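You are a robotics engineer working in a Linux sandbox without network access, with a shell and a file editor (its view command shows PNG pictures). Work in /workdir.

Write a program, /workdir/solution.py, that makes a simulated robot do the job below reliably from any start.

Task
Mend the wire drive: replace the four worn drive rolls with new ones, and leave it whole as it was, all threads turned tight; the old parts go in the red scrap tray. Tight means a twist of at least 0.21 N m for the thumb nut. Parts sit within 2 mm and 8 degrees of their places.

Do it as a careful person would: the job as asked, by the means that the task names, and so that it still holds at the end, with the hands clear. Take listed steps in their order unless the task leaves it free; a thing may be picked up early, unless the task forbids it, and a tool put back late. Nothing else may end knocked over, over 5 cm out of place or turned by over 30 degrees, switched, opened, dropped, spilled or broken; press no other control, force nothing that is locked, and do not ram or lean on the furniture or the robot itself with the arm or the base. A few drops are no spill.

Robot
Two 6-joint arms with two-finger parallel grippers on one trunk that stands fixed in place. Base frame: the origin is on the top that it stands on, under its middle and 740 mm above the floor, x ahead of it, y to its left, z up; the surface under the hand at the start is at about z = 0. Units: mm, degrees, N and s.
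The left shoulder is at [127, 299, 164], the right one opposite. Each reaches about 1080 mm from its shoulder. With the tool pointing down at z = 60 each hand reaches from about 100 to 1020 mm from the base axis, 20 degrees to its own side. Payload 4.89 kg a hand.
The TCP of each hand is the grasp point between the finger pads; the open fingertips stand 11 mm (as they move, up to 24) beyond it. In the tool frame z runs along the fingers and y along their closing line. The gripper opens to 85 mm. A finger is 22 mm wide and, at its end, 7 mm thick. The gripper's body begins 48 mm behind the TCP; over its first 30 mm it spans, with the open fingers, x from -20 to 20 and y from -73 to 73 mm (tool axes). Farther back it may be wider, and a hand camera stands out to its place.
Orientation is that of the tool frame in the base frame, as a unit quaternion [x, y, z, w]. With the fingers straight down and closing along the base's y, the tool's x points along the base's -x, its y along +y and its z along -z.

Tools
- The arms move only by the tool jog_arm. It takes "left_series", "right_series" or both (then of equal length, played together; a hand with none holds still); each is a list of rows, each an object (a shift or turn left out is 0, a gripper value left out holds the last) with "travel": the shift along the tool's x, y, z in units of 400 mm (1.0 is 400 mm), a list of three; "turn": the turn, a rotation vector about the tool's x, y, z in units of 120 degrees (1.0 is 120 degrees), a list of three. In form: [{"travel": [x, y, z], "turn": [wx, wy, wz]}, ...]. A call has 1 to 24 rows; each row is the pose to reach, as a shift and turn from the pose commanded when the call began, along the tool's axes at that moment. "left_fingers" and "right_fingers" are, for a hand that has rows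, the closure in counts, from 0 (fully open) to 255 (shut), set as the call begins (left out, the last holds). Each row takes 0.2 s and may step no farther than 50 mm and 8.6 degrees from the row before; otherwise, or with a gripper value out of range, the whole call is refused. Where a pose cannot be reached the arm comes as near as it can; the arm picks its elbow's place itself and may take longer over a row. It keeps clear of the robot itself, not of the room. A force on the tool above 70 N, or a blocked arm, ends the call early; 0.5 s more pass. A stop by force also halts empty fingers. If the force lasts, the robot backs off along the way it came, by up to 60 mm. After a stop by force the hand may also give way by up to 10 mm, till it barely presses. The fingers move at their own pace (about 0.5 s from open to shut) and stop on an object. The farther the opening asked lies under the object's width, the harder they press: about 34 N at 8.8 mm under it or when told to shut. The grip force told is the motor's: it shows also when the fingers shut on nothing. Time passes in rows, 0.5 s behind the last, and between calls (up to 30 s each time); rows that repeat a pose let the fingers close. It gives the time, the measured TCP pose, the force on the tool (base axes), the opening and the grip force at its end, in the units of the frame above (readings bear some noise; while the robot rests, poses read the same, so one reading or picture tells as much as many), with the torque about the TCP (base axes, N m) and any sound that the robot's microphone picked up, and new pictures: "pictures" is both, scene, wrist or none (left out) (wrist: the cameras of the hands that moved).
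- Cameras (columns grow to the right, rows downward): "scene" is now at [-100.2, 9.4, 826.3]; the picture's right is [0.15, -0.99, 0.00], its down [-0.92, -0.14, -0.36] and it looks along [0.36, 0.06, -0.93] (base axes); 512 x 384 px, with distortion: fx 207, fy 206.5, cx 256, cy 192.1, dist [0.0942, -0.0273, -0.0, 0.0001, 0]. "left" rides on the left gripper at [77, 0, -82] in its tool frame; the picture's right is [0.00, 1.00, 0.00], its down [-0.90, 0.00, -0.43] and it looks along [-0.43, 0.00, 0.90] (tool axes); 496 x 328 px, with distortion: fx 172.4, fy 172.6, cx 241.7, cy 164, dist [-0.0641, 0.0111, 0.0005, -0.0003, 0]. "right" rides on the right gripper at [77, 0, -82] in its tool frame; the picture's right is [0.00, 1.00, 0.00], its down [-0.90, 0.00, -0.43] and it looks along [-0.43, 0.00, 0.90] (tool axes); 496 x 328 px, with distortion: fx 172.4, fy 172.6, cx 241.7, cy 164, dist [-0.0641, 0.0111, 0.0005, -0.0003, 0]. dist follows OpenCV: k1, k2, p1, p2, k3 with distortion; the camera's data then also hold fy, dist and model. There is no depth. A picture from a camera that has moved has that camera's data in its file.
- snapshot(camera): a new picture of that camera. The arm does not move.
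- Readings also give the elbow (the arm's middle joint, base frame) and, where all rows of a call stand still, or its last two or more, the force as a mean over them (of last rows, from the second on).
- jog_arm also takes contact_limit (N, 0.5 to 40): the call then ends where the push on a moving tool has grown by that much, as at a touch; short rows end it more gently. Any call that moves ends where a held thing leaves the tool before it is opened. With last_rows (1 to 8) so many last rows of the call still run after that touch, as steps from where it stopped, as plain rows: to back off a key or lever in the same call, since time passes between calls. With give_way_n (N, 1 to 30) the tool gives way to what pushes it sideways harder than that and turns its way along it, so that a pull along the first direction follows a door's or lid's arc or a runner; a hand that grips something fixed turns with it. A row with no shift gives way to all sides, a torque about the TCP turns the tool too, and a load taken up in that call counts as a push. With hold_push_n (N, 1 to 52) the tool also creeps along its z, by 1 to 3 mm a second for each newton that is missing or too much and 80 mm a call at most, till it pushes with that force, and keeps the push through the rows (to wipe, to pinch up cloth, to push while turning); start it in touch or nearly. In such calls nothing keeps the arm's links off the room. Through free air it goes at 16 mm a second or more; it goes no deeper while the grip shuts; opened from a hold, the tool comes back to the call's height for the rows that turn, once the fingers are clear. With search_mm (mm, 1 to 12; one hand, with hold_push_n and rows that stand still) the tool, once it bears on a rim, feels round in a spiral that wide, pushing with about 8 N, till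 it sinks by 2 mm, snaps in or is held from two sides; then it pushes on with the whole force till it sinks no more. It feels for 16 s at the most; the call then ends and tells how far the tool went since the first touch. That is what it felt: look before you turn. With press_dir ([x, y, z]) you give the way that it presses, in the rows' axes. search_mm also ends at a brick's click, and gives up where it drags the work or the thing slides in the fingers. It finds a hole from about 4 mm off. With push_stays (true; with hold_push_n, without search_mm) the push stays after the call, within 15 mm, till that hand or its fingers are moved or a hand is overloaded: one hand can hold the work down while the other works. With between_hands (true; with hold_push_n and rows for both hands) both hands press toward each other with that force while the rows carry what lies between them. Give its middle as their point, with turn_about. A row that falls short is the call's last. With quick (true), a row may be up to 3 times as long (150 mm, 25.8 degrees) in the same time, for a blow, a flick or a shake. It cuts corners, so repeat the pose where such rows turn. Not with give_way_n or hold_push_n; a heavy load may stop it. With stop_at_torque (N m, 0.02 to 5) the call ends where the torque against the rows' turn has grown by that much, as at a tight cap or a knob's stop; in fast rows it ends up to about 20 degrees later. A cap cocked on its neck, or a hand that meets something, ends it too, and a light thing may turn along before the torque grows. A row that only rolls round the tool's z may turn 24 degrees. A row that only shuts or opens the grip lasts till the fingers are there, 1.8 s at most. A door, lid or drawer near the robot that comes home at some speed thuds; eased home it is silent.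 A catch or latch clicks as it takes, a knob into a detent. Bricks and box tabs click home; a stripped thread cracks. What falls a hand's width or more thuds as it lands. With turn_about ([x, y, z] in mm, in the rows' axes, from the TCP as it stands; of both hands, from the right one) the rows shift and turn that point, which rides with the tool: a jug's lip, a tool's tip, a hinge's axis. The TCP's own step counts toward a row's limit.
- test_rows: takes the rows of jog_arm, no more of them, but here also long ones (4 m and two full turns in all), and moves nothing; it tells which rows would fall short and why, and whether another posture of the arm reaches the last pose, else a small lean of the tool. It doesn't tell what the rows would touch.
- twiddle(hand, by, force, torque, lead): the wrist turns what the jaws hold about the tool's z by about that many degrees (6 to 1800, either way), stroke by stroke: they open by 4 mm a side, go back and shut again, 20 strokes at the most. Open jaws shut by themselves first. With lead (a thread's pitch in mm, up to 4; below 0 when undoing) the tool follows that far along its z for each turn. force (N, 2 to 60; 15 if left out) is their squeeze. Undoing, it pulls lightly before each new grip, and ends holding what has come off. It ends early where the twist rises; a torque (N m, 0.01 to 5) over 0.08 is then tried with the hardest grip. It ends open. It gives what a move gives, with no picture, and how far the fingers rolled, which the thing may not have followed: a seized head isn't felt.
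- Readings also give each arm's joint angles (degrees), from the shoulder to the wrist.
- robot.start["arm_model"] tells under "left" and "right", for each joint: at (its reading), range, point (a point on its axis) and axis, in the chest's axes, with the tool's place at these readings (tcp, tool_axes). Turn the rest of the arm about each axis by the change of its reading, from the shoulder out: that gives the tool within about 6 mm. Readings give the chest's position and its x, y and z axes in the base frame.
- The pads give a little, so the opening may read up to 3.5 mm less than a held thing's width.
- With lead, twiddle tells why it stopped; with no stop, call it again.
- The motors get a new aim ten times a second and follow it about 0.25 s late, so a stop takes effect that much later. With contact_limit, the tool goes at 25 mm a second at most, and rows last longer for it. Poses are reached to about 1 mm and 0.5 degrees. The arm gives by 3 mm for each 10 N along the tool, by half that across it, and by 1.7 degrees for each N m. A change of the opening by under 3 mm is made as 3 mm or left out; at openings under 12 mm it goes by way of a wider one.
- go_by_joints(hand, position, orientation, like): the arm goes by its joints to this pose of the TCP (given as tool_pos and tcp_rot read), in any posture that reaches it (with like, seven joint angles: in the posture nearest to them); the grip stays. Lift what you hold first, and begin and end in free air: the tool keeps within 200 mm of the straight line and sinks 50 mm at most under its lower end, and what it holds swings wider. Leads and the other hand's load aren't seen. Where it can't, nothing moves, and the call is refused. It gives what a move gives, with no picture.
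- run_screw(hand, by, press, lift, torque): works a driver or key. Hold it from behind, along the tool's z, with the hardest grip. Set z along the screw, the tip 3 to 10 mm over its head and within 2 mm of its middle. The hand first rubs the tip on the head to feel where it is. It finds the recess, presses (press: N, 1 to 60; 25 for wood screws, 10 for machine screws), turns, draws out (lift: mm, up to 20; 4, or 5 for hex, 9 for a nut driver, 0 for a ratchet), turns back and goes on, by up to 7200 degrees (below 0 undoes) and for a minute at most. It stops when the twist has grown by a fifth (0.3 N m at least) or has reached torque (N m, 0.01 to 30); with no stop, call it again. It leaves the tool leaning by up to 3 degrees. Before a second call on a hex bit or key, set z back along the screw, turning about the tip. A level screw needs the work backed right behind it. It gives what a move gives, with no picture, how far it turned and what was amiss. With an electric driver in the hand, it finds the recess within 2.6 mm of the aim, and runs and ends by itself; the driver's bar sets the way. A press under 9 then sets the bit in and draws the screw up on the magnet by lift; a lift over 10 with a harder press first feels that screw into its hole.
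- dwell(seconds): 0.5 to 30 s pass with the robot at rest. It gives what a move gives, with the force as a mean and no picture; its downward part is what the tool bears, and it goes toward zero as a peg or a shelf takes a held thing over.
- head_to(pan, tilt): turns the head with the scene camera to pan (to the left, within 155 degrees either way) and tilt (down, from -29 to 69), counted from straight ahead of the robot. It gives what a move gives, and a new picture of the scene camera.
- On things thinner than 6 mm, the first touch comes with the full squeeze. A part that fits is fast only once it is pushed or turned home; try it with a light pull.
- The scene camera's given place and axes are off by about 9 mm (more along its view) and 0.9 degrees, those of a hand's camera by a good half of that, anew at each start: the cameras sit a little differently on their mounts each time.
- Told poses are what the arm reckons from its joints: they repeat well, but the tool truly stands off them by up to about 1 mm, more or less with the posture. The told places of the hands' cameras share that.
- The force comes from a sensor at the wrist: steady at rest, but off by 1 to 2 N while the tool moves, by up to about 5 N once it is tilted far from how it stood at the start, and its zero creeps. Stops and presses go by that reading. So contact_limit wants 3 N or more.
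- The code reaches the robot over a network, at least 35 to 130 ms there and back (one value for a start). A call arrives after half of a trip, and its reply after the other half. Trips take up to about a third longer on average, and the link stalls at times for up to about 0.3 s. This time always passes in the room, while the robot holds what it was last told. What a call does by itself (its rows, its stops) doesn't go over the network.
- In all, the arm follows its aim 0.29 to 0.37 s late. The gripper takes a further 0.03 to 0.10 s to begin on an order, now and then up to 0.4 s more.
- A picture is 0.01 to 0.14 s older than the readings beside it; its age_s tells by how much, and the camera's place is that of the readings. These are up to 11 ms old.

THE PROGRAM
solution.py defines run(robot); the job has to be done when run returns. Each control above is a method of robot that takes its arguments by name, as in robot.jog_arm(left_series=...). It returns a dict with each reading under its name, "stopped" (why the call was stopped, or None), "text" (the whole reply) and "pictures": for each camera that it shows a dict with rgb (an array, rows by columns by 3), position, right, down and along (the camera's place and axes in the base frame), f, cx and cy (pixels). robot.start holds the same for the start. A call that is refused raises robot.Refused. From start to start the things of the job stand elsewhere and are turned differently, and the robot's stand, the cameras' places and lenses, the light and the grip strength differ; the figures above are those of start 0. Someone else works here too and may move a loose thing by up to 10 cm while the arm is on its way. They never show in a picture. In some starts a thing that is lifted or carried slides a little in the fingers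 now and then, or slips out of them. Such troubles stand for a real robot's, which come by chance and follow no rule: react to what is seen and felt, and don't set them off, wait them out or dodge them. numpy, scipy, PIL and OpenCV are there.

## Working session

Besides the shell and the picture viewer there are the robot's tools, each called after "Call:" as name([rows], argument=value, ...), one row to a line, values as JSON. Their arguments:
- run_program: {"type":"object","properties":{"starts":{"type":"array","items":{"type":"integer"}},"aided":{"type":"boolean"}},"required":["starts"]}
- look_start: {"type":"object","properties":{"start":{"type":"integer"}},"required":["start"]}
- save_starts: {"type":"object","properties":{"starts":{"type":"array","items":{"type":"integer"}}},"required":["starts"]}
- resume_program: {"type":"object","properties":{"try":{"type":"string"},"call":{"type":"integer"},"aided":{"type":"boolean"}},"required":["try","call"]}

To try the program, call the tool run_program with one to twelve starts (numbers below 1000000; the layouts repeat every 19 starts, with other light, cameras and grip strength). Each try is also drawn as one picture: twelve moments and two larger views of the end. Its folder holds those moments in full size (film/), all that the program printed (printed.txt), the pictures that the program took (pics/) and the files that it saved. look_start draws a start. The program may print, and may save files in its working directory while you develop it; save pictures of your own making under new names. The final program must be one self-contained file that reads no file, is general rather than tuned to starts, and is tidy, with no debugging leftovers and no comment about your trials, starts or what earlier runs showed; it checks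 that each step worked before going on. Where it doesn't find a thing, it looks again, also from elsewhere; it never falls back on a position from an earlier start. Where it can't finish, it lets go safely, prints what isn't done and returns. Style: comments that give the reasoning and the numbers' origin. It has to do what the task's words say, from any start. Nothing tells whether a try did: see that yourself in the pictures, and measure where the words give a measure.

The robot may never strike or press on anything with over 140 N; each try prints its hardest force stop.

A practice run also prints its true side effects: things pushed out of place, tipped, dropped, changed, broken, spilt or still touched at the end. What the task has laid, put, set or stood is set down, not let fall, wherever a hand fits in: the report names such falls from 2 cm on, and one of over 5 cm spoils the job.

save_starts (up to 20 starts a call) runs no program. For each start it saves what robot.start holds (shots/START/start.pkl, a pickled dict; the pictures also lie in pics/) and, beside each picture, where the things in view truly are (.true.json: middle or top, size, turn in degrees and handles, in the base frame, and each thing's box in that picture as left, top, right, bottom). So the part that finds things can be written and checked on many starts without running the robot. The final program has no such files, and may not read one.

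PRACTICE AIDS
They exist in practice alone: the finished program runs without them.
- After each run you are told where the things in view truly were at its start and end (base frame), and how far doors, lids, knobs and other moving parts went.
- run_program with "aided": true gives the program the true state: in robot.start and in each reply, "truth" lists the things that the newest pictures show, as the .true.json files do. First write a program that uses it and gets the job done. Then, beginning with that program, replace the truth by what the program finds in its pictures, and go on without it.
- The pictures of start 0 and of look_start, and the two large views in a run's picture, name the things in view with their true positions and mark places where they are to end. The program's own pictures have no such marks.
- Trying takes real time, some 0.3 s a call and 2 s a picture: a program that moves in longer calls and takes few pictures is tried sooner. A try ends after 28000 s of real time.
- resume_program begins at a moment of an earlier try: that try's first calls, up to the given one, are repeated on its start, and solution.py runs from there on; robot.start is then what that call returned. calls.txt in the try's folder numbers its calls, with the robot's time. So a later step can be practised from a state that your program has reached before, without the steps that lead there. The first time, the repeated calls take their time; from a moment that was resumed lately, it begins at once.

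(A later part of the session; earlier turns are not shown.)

```bash
cd /workdir && tail -80 /tmp/bash_jobs.1000/2910ddda4704/stdout; cat /tmp/bash_jobs.1000/2910ddda4704/stderr | tail; wc -l src/*.py
```

```text
n 56 score/err/tilt/neg/far [0.4  0.67 0.72] [ 0.7   1.8  54.32] [ 0.    0.   99.75] [0.18 0.49 0.58] [0.43 0.7  0.77]
w 61 score/err/tilt/neg/far [0.45 0.7  0.77] [0.3 0.8 1.4] [0. 0. 2.] [0.2  0.25 0.37] [0.3  0.65 0.72]
t 33 score/err/tilt/neg/far [0.4  0.66 0.78] [0.5  1.4  5.48] [ 0.   0.  33.4] [0.16 0.42 0.58] [0.3  0.61 0.78]
k 23 score/err/tilt/neg/far [0.73 0.79 0.83] [0.73 2.   3.31] [0. 0. 5.] [0. 0. 0.] [0.72 0.79 0.83]
1 t (-19, -92, 108) 0 0.59 6.2 92 rank 0 0.61 36
27 n (-59, 39, 11) 0 0.54 54.3 117 rank 3 0.55 16
28 t (-85, -25, 15) 90 0.5 1.0 -5 rank 9 0.46 140
32 n (-145, 178, 6) 0 0.59 2.2 0 rank 9 0.57 69
49 n (64, 281, 20) 90 0.37 7.5 27 rank 9 0.44 12
61 n (6, 39, 91) 58 0.51 3.5 1 rank 9 0.57 28
62 n (169, 292, 6) 0 0.67 2.3 1 rank 9 0.51 217
63 n (62, 84, 25) 90 0.45 58.1 18 rank 9 0.53 56
64 k (248, -270, 13) 5 0.76 4.0 -5 rank 0 0.74 2
66 k (214, -269, 13) 5 0.76 3.4 -5 rank 0 0.75 1
67 t (35, -140, 12) 0 0.68 1.7 28 rank 0 0.63 5
68 t (-23, 172, 6) 180 0.37 3.6 -21 rank 9 0.49 76
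70 t (-18, 234, 6) 180 0.38 4.0 -20 rank 9 0.34 30
71 t (0, 92, 116) 0 0.63 2.2 31 rank 1 0.58 13
78 w (-191, -107, 6) 0 0.44 0.6 0 rank 9 0.3 71
79 w (-6, -207, 10) 0 0.43 1.2 0 rank 0 0.26 177
80 w (157, -315, 6) 0 0.7 1.1 0 rank 9 0.05 447
89 w (-6, -207, 10) 0 0.7 1.1 0 rank 1 0.61 144
91 n (-75, -24, 20) 90 0.51 1.7 0 rank 9 0.57 32
95 t (190, 63, 11) 155 0.57 2.7 25 rank 3 0.5 182
102 t (0, 92, 116) 0 0.65 1.6 30 rank 1 0.59 15
108 n (301, -249, 20) 90 0.37 1.6 -5 rank 9 0.49 22
117 n (5, -39, 98) 20 0.49 59.7 102 rank 3 0.48 9
121 n (-18, -41, 92) 0 0.57 47.6 97 rank 9 0.58 12
123 n (-63, 326, 20) 90 0.4 1.2 0 rank 9 0.38 17
124 n (-58, 324, 20) 90 0.4 2.0 -1 rank 3 0.4 13
125 n (-60, 325, 20) 90 0.39 2.0 -1 rank 2 0.41 14
126 n (227, 369, 6) 180 0.64 1.2 0 rank 9 0.53 518
128 t (-188, -106, 15) 90 0.44 5.0 22 rank 9 0.54 106
139 n (4, -37, 98) 20 0.48 10.9 47 rank 9 0.56 11
143 n (160, 25, 20) 90 0.42 1.4 -2 rank 9 0.5 96
145 t (-305, -64, 6) 180 0.52 3.3 0 rank 9 0.57 254
146 t (76, 235, 6) 180 0.47 1.8 0 rank 9 0.27 14
147 t (-178, -66, 6) 180 0.48 2.7 0 rank 9 0.46 128
148 t (-89, 173, 15) 90 0.43 0.2 -2 rank 1 0.32 107
150 t (-83, 202, 15) 90 0.42 10.6 22 rank 9 0.0 101
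151 t (0, 92, 114) 0 0.56 2.4 37 rank 1 0.51 15
155 w (-184, -124, 20) 90 0.7 0.8 0 rank 1 0.47 22
159 w (-31, -242, 10) 0 0.45 0.9 0 rank 9 0.34 279
160 w (-30, -242, 10) 0 0.46 1.3 0 rank 0 0.38 82
161 w (-104, 116, 6) 0 0.35 1.4 0 rank 9 0.23 397
162 w (-29, -242, 10) 0 0.46 1.2 0 rank 0 0.38 79
164 w (-29, -240, 10) 0 0.45 1.4 0 rank 0 0.37 79
170 n (-24, -39, 92) 0 0.57 44.6 99 rank 9 0.59 30
172 n (2, -38, 98) 19 0.48 54.4 102 rank 9 0.58 27
176 n (0, -38, 103) 0 0.44 5.3 39 rank 9 0.55 30
178 t (61, 248, 15) 90 0.49 3.2 -18 rank 9 0.58 356
neg [(48, 'n', 0.6, (27, 207, 8)), (1, 't', 0.59, (72, -82, 55)), (110, 'n', 0.59, (-47, 22, 51)), (121, 'n', 0.59, (-48, 22, 53)), (180, 't', 0.59, (72, -58, 56)), (61, 'n', 0.58, (-48, 42, 50)), (112, 'n', 0.58, (-48, 52, 59)), (117, 'n', 0.58, (-48, -15, 46)), (130, 't', 0.58, (71, -78, 70)), (120, 'n', 0.57, (-47, -43, 56)), (170, 'n', 0.57, (-48, -44, 54)), (67, 't', 0.56, (96, -85, 45)), (119, 'n', 0.56, (-49, 9, 60)), (131, 't', 0.56, (71, -48, 65)), (172, 'n', 0.56, (-47, 53, 35)), (39, 'n', 0.55, (-52, 42, 44)), (63, 'n', 0.55, (180, -8, 35)), (118, 'n', 0.55, (-49, 0, 52)), (129, 't', 0.55, (72, -67, 71)), (138, 'n', 0.55, (-49, 44, 37)), (25, 'n', 0.54, (201, -3, 47)), (27, 'n', 0.54, (-47, -1, 51)), (140, 'n', 0.54, (-48, 31, 50)), (47, 'n', 0.53, (56, 63, 67))]

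real	10m42.550s
user	19m59.569s
sys	0m12.010s
  124 src/a_head.py
  317 src/b_see.py
  177 src/c_hand.py
  155 src/d_room.py
  103 src/dd_stray.py
  171 src/e_move.py
  252 src/f_grip.py
  306 src/g_job.py
 1605 total
```

```bash
cd /workdir && cat src/a_head.py src/b_see.py
```

```text
"""Mend the wire drive: nuts off, keeper plate off, worn rolls into the tray, new rolls on, plate and nuts back.

One arm works at a time while the other stands aside. Both hand cameras are first calibrated on the keeper plate,
which also places the drive. Every loose part is looked at just before it is gripped, and measured again in the
fingers before it is fitted. Units are mm, degrees, N and N m, in the robot's base frame.
"""
from collections import namedtuple
from contextlib import contextmanager, suppress
from functools import cached_property
from itertools import product

import cv2
import numpy as np
from scipy import ndimage
from scipy.optimize import least_squares
from scipy.spatial.transform import Rotation

# The parts, measured in close pictures. width is what the fingers span, rim the height of the side they press on,
# opening what they open to round it, and period the turn after which a part fits again (0 where any turn will do).
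Kind = namedtuple("Kind", "name length width height rim opening period")
NEW = Kind("new roll", 40., 40., 12., 12., 52., 60)
WORN = Kind("worn roll", 40., 40., 12., 12., 52., 0)
NUT = Kind("thumb nut", 29.5, 29.5, 18., 11., 46., 0)
PLATE = Kind("keeper plate", 216., 56., 8., 8., 70., 180)
TRAY = Kind("scrap tray", 170., 130., 30., 30., 0., 180)
UP = np.array([0., 0., 1.])
# A part: the middle of its top face, the bearing of its length or of a corner of its bore, and where that face looks.
Part = namedtuple("Part", "kind top angle normal", defaults=[UP])
# A pose of the hand: see tool_axes.
Pose = namedtuple("Pose", "pos yaw tilt")
# A part in the fingers: its top in the tool's axes, its angle less the yaw, and the tilt that holds it upright.
Held = namedtuple("Held", "kind offset turn tilt")

# The drive, from the plate's middle: along the plate, across it towards the robot, and up from the bench.
PLATE_TOP = 95.
PLATE_SEAT = (0, 0, PLATE_TOP)
NUT_SEATS = [(along, 0, 113.) for along in (-92, 92)]
ROLL_SEATS = [(along, across, 86.) for along in (-38, 38) for across in (20.5, -20.5)]
# Its base, underside, front legs, deck, motor, gears, wire guides, posts, studs, shafts and pins, as spans.
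DRIVE_BOXES = [((-124, 124), (-115, 58), 4), ((-106, 106), (-60, 30), 50), ((-106, -94), (30, 48), 50),
               ((94, 106), (30, 48), 50), ((-110, 110), (-60, 52), (48, 60)), ((-112, 32), (-108, -60), 50),
               ((-60, 60), (-43, 48), (50, 74)), ((-124, 124), (-3, 3), (77, 83))]
DRIVE_BOXES += [((along - half, along + half), (across - half, across + half), top)
                for seats, steps in ((NUT_SEATS, ((12, 87), (4, 106))), (ROLL_SEATS, ((9, 86), (3, 94))))
                for along, across, _ in seats for half, top in steps]
PLATE_CORNERS = np.array([[1, -1], [1, 1], [-1, 1], [-1, -1]]) * [PLATE.length / 2, PLATE.width / 2]
RING_RADII, THREAD_PITCH, TRAY_FLOOR = (13.25, 16.25), 1.25, 4.
LEAFLET_LENGTH, LEAFLET_SLOPE, LEAFLET_LEAN = 420., 298., 27.

# The arms, from robot.start["arm_model"]: link lengths, and the steps from the wrist to the TCP.
UPPER_ARM, FOREARM, SHOULDER_Z = 425., 392., 164.
WRIST_ASIDE, WRIST_AHEAD, WRIST_DROP = 134., 100., 242.
CAMERA_ASIDE, FINGER_HALF = 77., 11.
FINGERS_DOWN = np.diag([-1., 1., -1.])
# With the TCP this far over a part's top, the pads cover most of its side and end short of what it lies on.
GRIP_HEIGHT = 13.

# Hue (middle, spread) and saturation (from, to), wide enough for the cameras' casts and for shadows.
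COLOURS = {"orange": (20, 10, .72, 1), "red": (0, 12, .4, 1), "wood": (31, 11, .33, .72)}
WOOD = np.array([1.33, 1, .66])


class Trouble(Exception):
    """A step did not work out."""


def unit(angle):
    return np.array([np.cos(np.radians(angle)), np.sin(np.radians(angle))])


def level(angle):
    return np.append(unit(angle), 0.)


def bearing(vector):
    return np.degrees(np.arctan2(vector[1], vector[0]))


def apart(a, b):
    return np.hypot(a[0] - b[0], a[1] - b[1])


def wrap(angle, period=360.):
    return (angle + period / 2) % period - period / 2


def turned(rotvec):
    return cv2.Rodrigues(np.radians(np.asarray(rotvec, float)))[0]


def tool_axes(yaw, tilt=0.):
    """Fingers down, camera looking towards yaw; tilt swings the fingers forward about their closing line."""
    return turned([0, 0, yaw]) @ turned([0, -tilt, 0]) @ FINGERS_DOWN


def raised(pose, by):
    return pose._replace(pos=pose.pos + by * UP)


def backed(pose, by):
    return pose._replace(pos=pose.pos - by * tool_axes(*pose[1:])[:, 2])


def finger_reach(width):
    """How far the fingertips stand beyond the TCP: they swing on 57 mm links, 11 mm when open, 24 at most."""
    return np.sqrt(57. ** 2 - (width / 2 - 5.5) ** 2) - 32.8


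def polygon(count, radius):
    return radius * unit(np.arange(count) * 360 / count).T


def circle(centre, radius, count=24):
    return centre + np.column_stack([polygon(count, radius), np.zeros(count)])


def middle(part):
    """The middle of what the fingers take hold of."""
    return part.top - part.normal * part.kind.rim / 2


def lean(part, yaw):
    """The tilt at which a hand with that yaw stands square on a part's top."""
    return bearing([part.normal[2], -part.normal @ level(yaw)])


class View:
    """A picture and its camera. mount corrects the told camera pose: three shifts and three turns in its axes."""

    def __init__(self, picture, mount=np.zeros(6), hand=None):
        self.picture = picture
        self.rgb = np.array(picture["rgb"], np.float32)
        self.fingers = hand and (hand.pos, hand.axes, hand.width)
        self.remount(mount)
        wood = self.mask("wood")
        if wood.mean() > .1:
            cast = np.median(self.rgb[wood], 0)
            self.rgb *= WOOD / cast * cast[1]
        self.wood, self.red = self.mask("wood"), self.mask("red")

    def remount(self, mount):
        u, _, vt = np.linalg.svd(np.column_stack([self.picture[axis] for axis in ("right", "down", "along")]))
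        self.eye = np.array(self.picture["position"]) + u @ vt @ mount[:3]
        self.axes = u @ vt @ turned(mount[3:])

    def pixels(self, points):
        """Columns and rows of points. Those far off the axis, where the lens model folds back, fall outside."""
        p = self.picture
        x, y, depth = np.moveaxis((points - self.eye) @ self.axes, -1, 0)
        x, y = x / np.maximum(depth, 1.), y / np.maximum(depth, 1.)
        k1, k2, p1, p2, k3 = p.get("dist", np.zeros(5))
        r2 = x * x + y * y
        gain = np.where(r2 < 3.5, 1 + r2 * (k1 + r2 * (k2 + r2 * k3)), 2.)
        return np.stack([(x * gain + 2 * p1 * x * y + p2 * (r2 + 2 * x * x)) * p["f"] + p["cx"],
                         (y * gain + 2 * p2 * x * y + p1 * (r2 + 2 * y * y)) * p.get("fy", p["f"]) + p["cy"]], -1) - .5

    def at_height(self, point, z):
        """The point at height z that is seen in the same place."""
        return point + (self.eye - point) * (z - point[2]) / (self.eye[2] - point[2])

    def holds(self, point, held):
        """Whether the part in the fingers covers a point."""
        pos, axes, _ = self.fingers
        top = pos + axes @ held.offset
        return apart(self.at_height(point, top[2]), top) < held.kind.length / 2 + 10

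    def sample(self, image, points):
        """The image's values at points; NaN outside the picture and behind the hand's own fingers."""
        uv = self.pixels(points)
        values = ndimage.map_coordinates(image.astype(np.float32), [uv[..., 1], uv[..., 0]], order=1, cval=np.nan)
        if self.fingers:
            pos, axes, width = self.fingers
            eye, rays = (self.eye - pos) @ axes, (points - self.eye) @ axes
            for face in (FINGER_HALF, -FINGER_HALF):
                share = (face - eye[0]) / np.minimum(rays[..., 0], -1e-6)
                y, z = eye[1] + share * rays[..., 1], eye[2] + share * rays[..., 2]
                values[(share < 1.05) & (z < finger_reach(width) + 3) & ((abs(y) > width / 2 - 1) | (z < -25))] = np.nan
        return values

    def mean(self, image, points):
        values = self.sample(image, points)
        return np.nansum(values) / max(np.isfinite(values).sum(), 1)

    def plan(self, image, centre, half, step):
        """The image laid flat on the level plane through centre, and the point of each cell."""
        ticks = np.arange(-round(half / step), round(half / step) + 1) * step
        points = np.stack(np.meshgrid(ticks, ticks, [0.], indexing="ij"), -1)[:, :, 0] + centre
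        return self.sample(image, points), points

    # The bench's wood has red, green and blue as 1.33 : 1 : 0.66; the colour cues are built round that.
    def orange(self):
        """High on the plate alone, and linear in the colours, so that blur doesn't shift its edges."""
        r, g, b = np.moveaxis(self.rgb, -1, 0)
        return np.minimum(r - 1.33 * g, 1.5 * (g - b))

    def crimson(self):
        """High on a new roll's red ring; zero on wood and on steel alike."""
        return self.rgb @ [1, -2, 1] / (self.rgb.mean(2) + 20)

    def dark(self):
        return -np.log(self.rgb[..., 0] + 20)

    @cached_property
    def shades(self):
        """Logarithms of red over green, of green over blue, and of green over that of the wood."""
        r, g, b = np.moveaxis(np.log(cv2.GaussianBlur(self.rgb, (0, 0), .8) + 8), -1, 0)
        return r - g, g - b, g - np.median(g[self.wood] if self.wood.mean() > .1 else g)

    def tint(self):
        """About -0.3 on brass, -0.1 on wood, 0 on steel, 0.15 on rust and 0.2 or more on red paint."""
        return self.shades[0] - self.shades[1]

    def likeness(self, kind):
        """From 0 to 1: how well each pixel has the colour of a part. Each limit lies between that colour and the
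        nearest other one on the bench."""
        red, yellow, light = self.shades
        limits = {PLATE: [(red, .4, .6), (yellow, .35, .6)],
                  WORN: [(red - yellow, -.04, .05), (red, .22, .3), (red, .7, .5), (yellow, .03, .09), (light, -.3, -.55)],
                  NUT: [(abs(red - .05), .25, .15), (abs(yellow - .05), .28, .18), (light, -.45, -.9)],
                  NEW: [(abs(yellow), .2, .1), (red, -.2, -.1), (red, .9, .5), (light + red, -.8, -.4)]}[kind]
        return np.clip(np.min([(shade - no) / (yes - no) for shade, no, yes in limits], 0), 0, 1)

    def edges(self):
        """Twice the direction of the edge at each pixel, as a complex number whose size nears 1 on a clear edge."""
        slopes = np.array([np.gradient(shade) for shade in self.shades])
        runs = (slopes[:, 0] - 1j * slopes[:, 1]) ** 2 * np.array([2, 2, 1])[:, None, None]
        return runs.sum(0) / (abs(runs).sum(0) + .1 ** 2)

    def mask(self, colour):
        hue, saturation, value = np.moveaxis(cv2.cvtColor(cv2.GaussianBlur(self.rgb, (0, 0), .7), cv2.COLOR_RGB2HSV), -1, 0)
        usual, spread, least, most = COLOURS[colour]
        return (abs(wrap(hue - usual)) < spread) & (saturation > least) & (saturation <= most) & (value > 35)


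def cells(half, step):
    ticks = np.arange(-int(half / step), int(half / step) + 1) * step
    return np.meshgrid(ticks, ticks, indexing="ij")


def weigh(values, kernel):
    """The sum under a kernel at each place; cells that aren't seen count as zero."""
    return cv2.filter2D(np.nan_to_num(np.float32(values)), -1, np.float32(kernel), borderType=cv2.BORDER_CONSTANT)


def mean_under(values, kernel):
    """The mean of the seen cells under a kernel at each place; NaN where less than a third of it is seen."""
    seen = weigh(np.isfinite(values), kernel)
    return weigh(values, kernel) / np.where(seen > kernel.sum() / 3, seen, np.nan)


def find_rectangle(view, kind, centre, half):
    """The plate or the tray with its top at the height of centre, or None. Its colour has to fill a band inside the
    outline and to end there. That scores 0.5 to 0.9; printed plates and the red blocks next door stay under 0.35."""
    step = 3.
    values, points = view.plan(view.mask("orange" if kind is PLATE else "red"), centre, half, step)
    x, y = cells(np.hypot(kind.length, kind.width) / 2 + 15, step)
    best, found = .4 if kind is PLATE else .55, None
    for angle in np.arange(0, 180, 5.):
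        c, s = unit(angle)
        outside = np.maximum(abs(x * c + y * s) - kind.length / 2, abs(y * c - x * s) - kind.width / 2)
        inner, outer = abs(outside + 9) < 9, abs(outside - 6) < 6
        score = weigh(values - .5, inner / inner.sum() - outer / outer.sum())
        if score.max() > best:
            best, found = score.max(), Part(kind, points.reshape(-1, 3)[score.argmax()], angle)
    return found


def find_rounds(view, cue, band, surround, centre, half, step):
    """Places where cue is higher in a band of radii than in the surround, on nearly all sides; best first."""
    values, points = view.plan(cue, centre, half, step)
    x, y = cells(surround[1], step)
    radius, sector = np.hypot(x, y), bearing([x, y]) // 60 % 6
    inner, outer = ((radius >= low) & (radius <= high) for low, high in (band, surround))
    contrast = np.nan_to_num([mean_under(values, inner & (sector == k)) - mean_under(values, outer & (sector == k))
                              for k in range(6)])
    mean, weak = contrast.mean(0), np.sort(contrast, 0)[:2].mean(0)
    peaks = (mean == ndimage.maximum_filter(mean, int(30 / step))) & (weak > .01)
    return sorted(zip(points[peaks], weak[peaks]), key=lambda found: -found[1])


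def prism(view, corners, top, axes, height):
    """Points along each side of a prism's silhouette: its lower edge where the camera sees that side."""
    sides = np.roll(corners, -1, 0) - corners
    outward = sides[:, ::-1] * [1, -1]
    facing = ((((view.eye - top) @ axes)[:2] - corners) * outward).sum(1) > 0
    flat = corners[:, None] + sides[:, None] * np.linspace(.06, .94, 160 // len(corners))[:, None]
    return flat @ axes[:, :2].T + top - height * facing[:, None, None] * axes[:, 2]


def find_edges(view, cue, outline, reach, floor):
    """Where cue drops most steeply within reach pixels of an outline: which points, their pixels, their normals."""
    uv = view.pixels(outline)
    normals = np.gradient(uv, axis=1)[..., ::-1] * [-1, 1]
    normals /= np.linalg.norm(normals, axis=-1, keepdims=True) + 1e-9
    shifts = np.arange(-reach - 2, reach + 2.1, .25)
    probes = uv[:, :, None] + normals[:, :, None] * shifts[:, None]
    profile = ndimage.map_coordinates(cue, [probes[..., 1], probes[..., 0]], order=1, cval=np.nan)
    drop = np.nan_to_num(-4 * ndimage.gaussian_filter1d(profile, 3, order=1, truncate=2.5))
    at = drop[..., 8:-8].argmax(-1) + 8
    before, peak, after = (np.take_along_axis(drop, at[..., None] + k, -1)[..., 0] for k in (-1, 0, 1))
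    shift = shifts[at] + .125 * (before - after) / np.minimum(before - 2 * peak + after, -1e-6)
    good = (np.minimum(before, after) > floor) & (peak >= np.maximum(before, after))
    good &= np.isfinite(view.sample(cue, outline))
    return good, (uv + normals * shift[..., None])[good], normals[good]


def fit_outline(views, cue, outline, guess, spread, reaches, floor):
    """Adjust the numbers in guess, each good to about spread, till outline(view, numbers) lies on the edges of cue.

    Gives the numbers and the share of the outline that has an edge on it. One more unknown takes up that blur
    and sharpening move all edges outwards or inwards alike."""
    cues = [cue(view) for view in views]
    start, spread = np.append(guess, 0.), np.append(spread, .1)
    numbers = start

    def misses(x):
        return np.concatenate([((view.pixels(outline(view, x[:-1]))[good] - uv) * normals).sum(1) + x[-1]
                               for view, (good, uv, normals) in zip(views, edges)])

    def cost(x, scale):
        # Misses of much more than scale are other things' edges and count little.
        miss = misses(x) / scale
        return np.append(np.sign(miss) * np.sqrt(np.log1p(miss ** 2)), (x - start) / spread)

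    for reach in reaches:
        edges = [find_edges(view, image, outline(view, numbers[:-1]), reach, floor) for view, image in zip(views, cues)]
        numbers = least_squares(cost, numbers, args=(reach / 10,), x_scale=spread, ftol=1e-5, max_nfev=40).x
    return numbers[:-1], (abs(misses(numbers)) < .7).sum() / sum(good.size for good, _, _ in edges)


def calibrate(views, drive):
    """The camera's mount and the plate's pose, from views of the keeper plate in its place; or None."""
    plates = [(view, find_rectangle(view, PLATE, drive.top, 180)) for view in views]
    rays = [(view, plate.top - view.eye) for view, plate in plates if plate]
    if len(rays) < 3:
        return None

    def rough(x):
        # The plate's ends may lie outside a picture, so the miss along its length counts little.
        eyes = [(view.eye + view.axes @ x[:3], ray) for view, ray in rays]
        hits = np.array([eye + ray * (PLATE_TOP - eye[2]) / ray[2] for eye, ray in eyes])
        weights = np.column_stack([.15 * unit(drive.angle), unit(drive.angle + 90)])
        return np.append((hits[:, :2] - x[3:]) @ weights, .2 * x[:3])

    def outline(view, x):
        view.remount(x[:6])
        return prism(view, PLATE_CORNERS, np.append(x[6:8], PLATE_TOP), turned([0, 0, x[8]]), PLATE.height)

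    guess = least_squares(rough, [0, 0, 0, *drive.top[:2]]).x
    fit, share = fit_outline(views, View.orange, outline, [*guess[:3], 0, 0, 0, *guess[3:], drive.angle],
                             [4, 4, 8, .6, .6, .6, 4, 4, 4], (12, 6, 3, 3), 6)
    dbg("calibrate", fit, round(share, 2), len(rays))  #D
    return (fit[:6], Part(PLATE, np.append(fit[6:8], PLATE_TOP), fit[8])) if share > .45 else None


def find_parts(view, centre, half):
    """The rolls and nuts that lie on the bench or in the tray."""
    crimson, dark = view.crimson(), view.dark()
    wood, red = view.wood, view.red
    centre = np.array([*centre[:2], NEW.height])
    parts = []

    def tint(top, radius):
        """Red over green and green over blue, as shares: near 0 on steel and black plastic, 0.3 each on wood."""
        r, g, b = (view.mean(view.rgb[..., k], circle(top, radius)) for k in range(3))
        return (r - g) / (g + 20), (g - b) / (g + 20)

    for top, contrast in find_rounds(view, crimson, (12, 17), (20, 27), centre, half, 2.):
        inward = view.mean(crimson, circle(top, 14.5)) - view.mean(crimson, circle(top, 6))
        if min(contrast, inward) > .07 and view.mean(wood, circle(top, 32)) > .45 and -.15 < tint(top, 16)[1] < .26:
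            parts.append(Part(NEW, top, hex_angle(view, top, -1)[0]))
    for top, contrast in find_rounds(view, dark, (8, 14), (25, 31), centre, half, 2.):
        if contrast < .15 or any(apart(top, part.top) < 25 for part in parts):
            continue
        if view.mean(wood | red, circle(top, 32)) < .6 or view.mean(wood | red, circle(top, 11)) > .45:
            continue
        rusty, yellow = tint(top, 11)
        if contrast > .25 and abs(rusty) < .22 and abs(yellow) < .2:
            parts.append(Part(NUT, top, 0.))
        elif .25 < rusty < .75 and 0 < yellow < .22:
            parts.append(Part(WORN, top, 0.))
    return parts


def hex_angle(view, top, sign):
    """The bearing of a corner of a bright (sign 1) or dark (-1) hexagon 17 mm across, and how clearly it shows:
    the phase and the height of the sixth harmonic of the brightness round its edge."""
    rim = np.mean([view.sample(view.rgb[..., 2], circle(top, r, 120)) for r in np.arange(7.5, 10.6, .5)], 0)
    harmonic = sign * 2 * np.mean(np.nan_to_num(rim) * np.exp(6j * np.radians(np.arange(120) * 3)))
    return np.degrees(np.angle(harmonic)) / 6, abs(harmonic)


def measure(view, part, yaw=0., loose=False):
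    """Fit a part's outline to a close view. Gives the part as it is, or None where it isn't there.

    Only a loose part, one that may have slid between fingers at that yaw, is free in its height and lean."""
    kind = part.kind

    def outline(view, x):
        axes = turned(-x[4] * level(yaw + 90)) @ turned([0, 0, x[3]])
        if kind is PLATE:
            return prism(view, PLATE_CORNERS, x[:3], axes, PLATE.height)
        if kind is NEW:
            inner, outer = (prism(view, polygon(24, radius), x[:3], axes, 0.) for radius in RING_RADII)
            return np.concatenate([outer, inner[:, ::-1]])
        return prism(view, polygon(24, kind.width / 2), x[:3], axes, kind.rim)

    # The least drop of the cue from one pixel to the next that counts as an edge: some times its grain.
    cue, floor = {PLATE: (View.orange, 4), NEW: (View.crimson, .03)}.get(kind, (View.dark, .04))
    free = 1. if loose and kind in (NEW, PLATE) else 1e-4
    spread = [4, 4, 4 * free, 3 if kind is PLATE else 1e-4, 5 * free]
    fit, share = fit_outline([view], cue, outline, [*part.top, part.angle, lean(part, yaw)], spread,
                             (12, 6, 3, 2) if kind is PLATE else (6, 4, 2, 2), floor)
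    dbg("  measure", kind.name, fit, round(share, 2))  #D
    # Most of a plate in the fingers is behind them or outside the picture.
    if share < (.15 if loose and kind is PLATE else .4):
        return None
    angle = hex_angle(view, fit[:3], -1)[0] if kind is NEW else fit[3]
    return Part(kind, fit[:3], angle, -tool_axes(yaw, fit[4])[:, 2])


def find_leaflet(view, drive):
    """The middle of the leaflet's lower edge, and the way it faces: no wood on the sheet, wood before and beside it."""
    wood = view.mask("wood")
    slope = unit(90 - LEAFLET_LEAN)
    best, score = np.array([drive.top[0] + 230, drive.top[1], 0.]), None
    for margin, steps, counts in ((15, (12, 14, 5), (11, 20, 5)), (6, (3, 3, 1), (5, 6, 4))):
        end = LEAFLET_LENGTH / 2
        along, rise = np.linspace(margin - end, end - margin, 20), np.linspace(15, 120, 5)
        inside = [(margin * slope[0], y, margin * slope[1]) for y in along]
        outside = [(-margin, y, 0) for y in along]
        for points, y in ((inside, end - margin), (outside, end + margin)):
            points += [(s * slope[0], side * y, s * slope[1]) for s in rise for side in (-1, 1)]
        poses = best + steps * np.array(list(product(*(range(-n, n + 1) for n in counts))))
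        x, y, z = np.array(inside + outside).T
        c, s = unit(poses[:, 2:])
        seen = view.sample(wood, np.stack([poses[:, :1] + c * x - s * y, poses[:, 1:2] + s * x + c * y, z + 0 * c], -1))
        score = np.nan_to_num(seen) @ np.repeat([-1, 1], len(inside)) / len(inside)
        best = poses[score > score.max() - .02].mean(0)
    dbg("leaflet", best, score.max())  #D
    return best if score.max() > .3 else None
```

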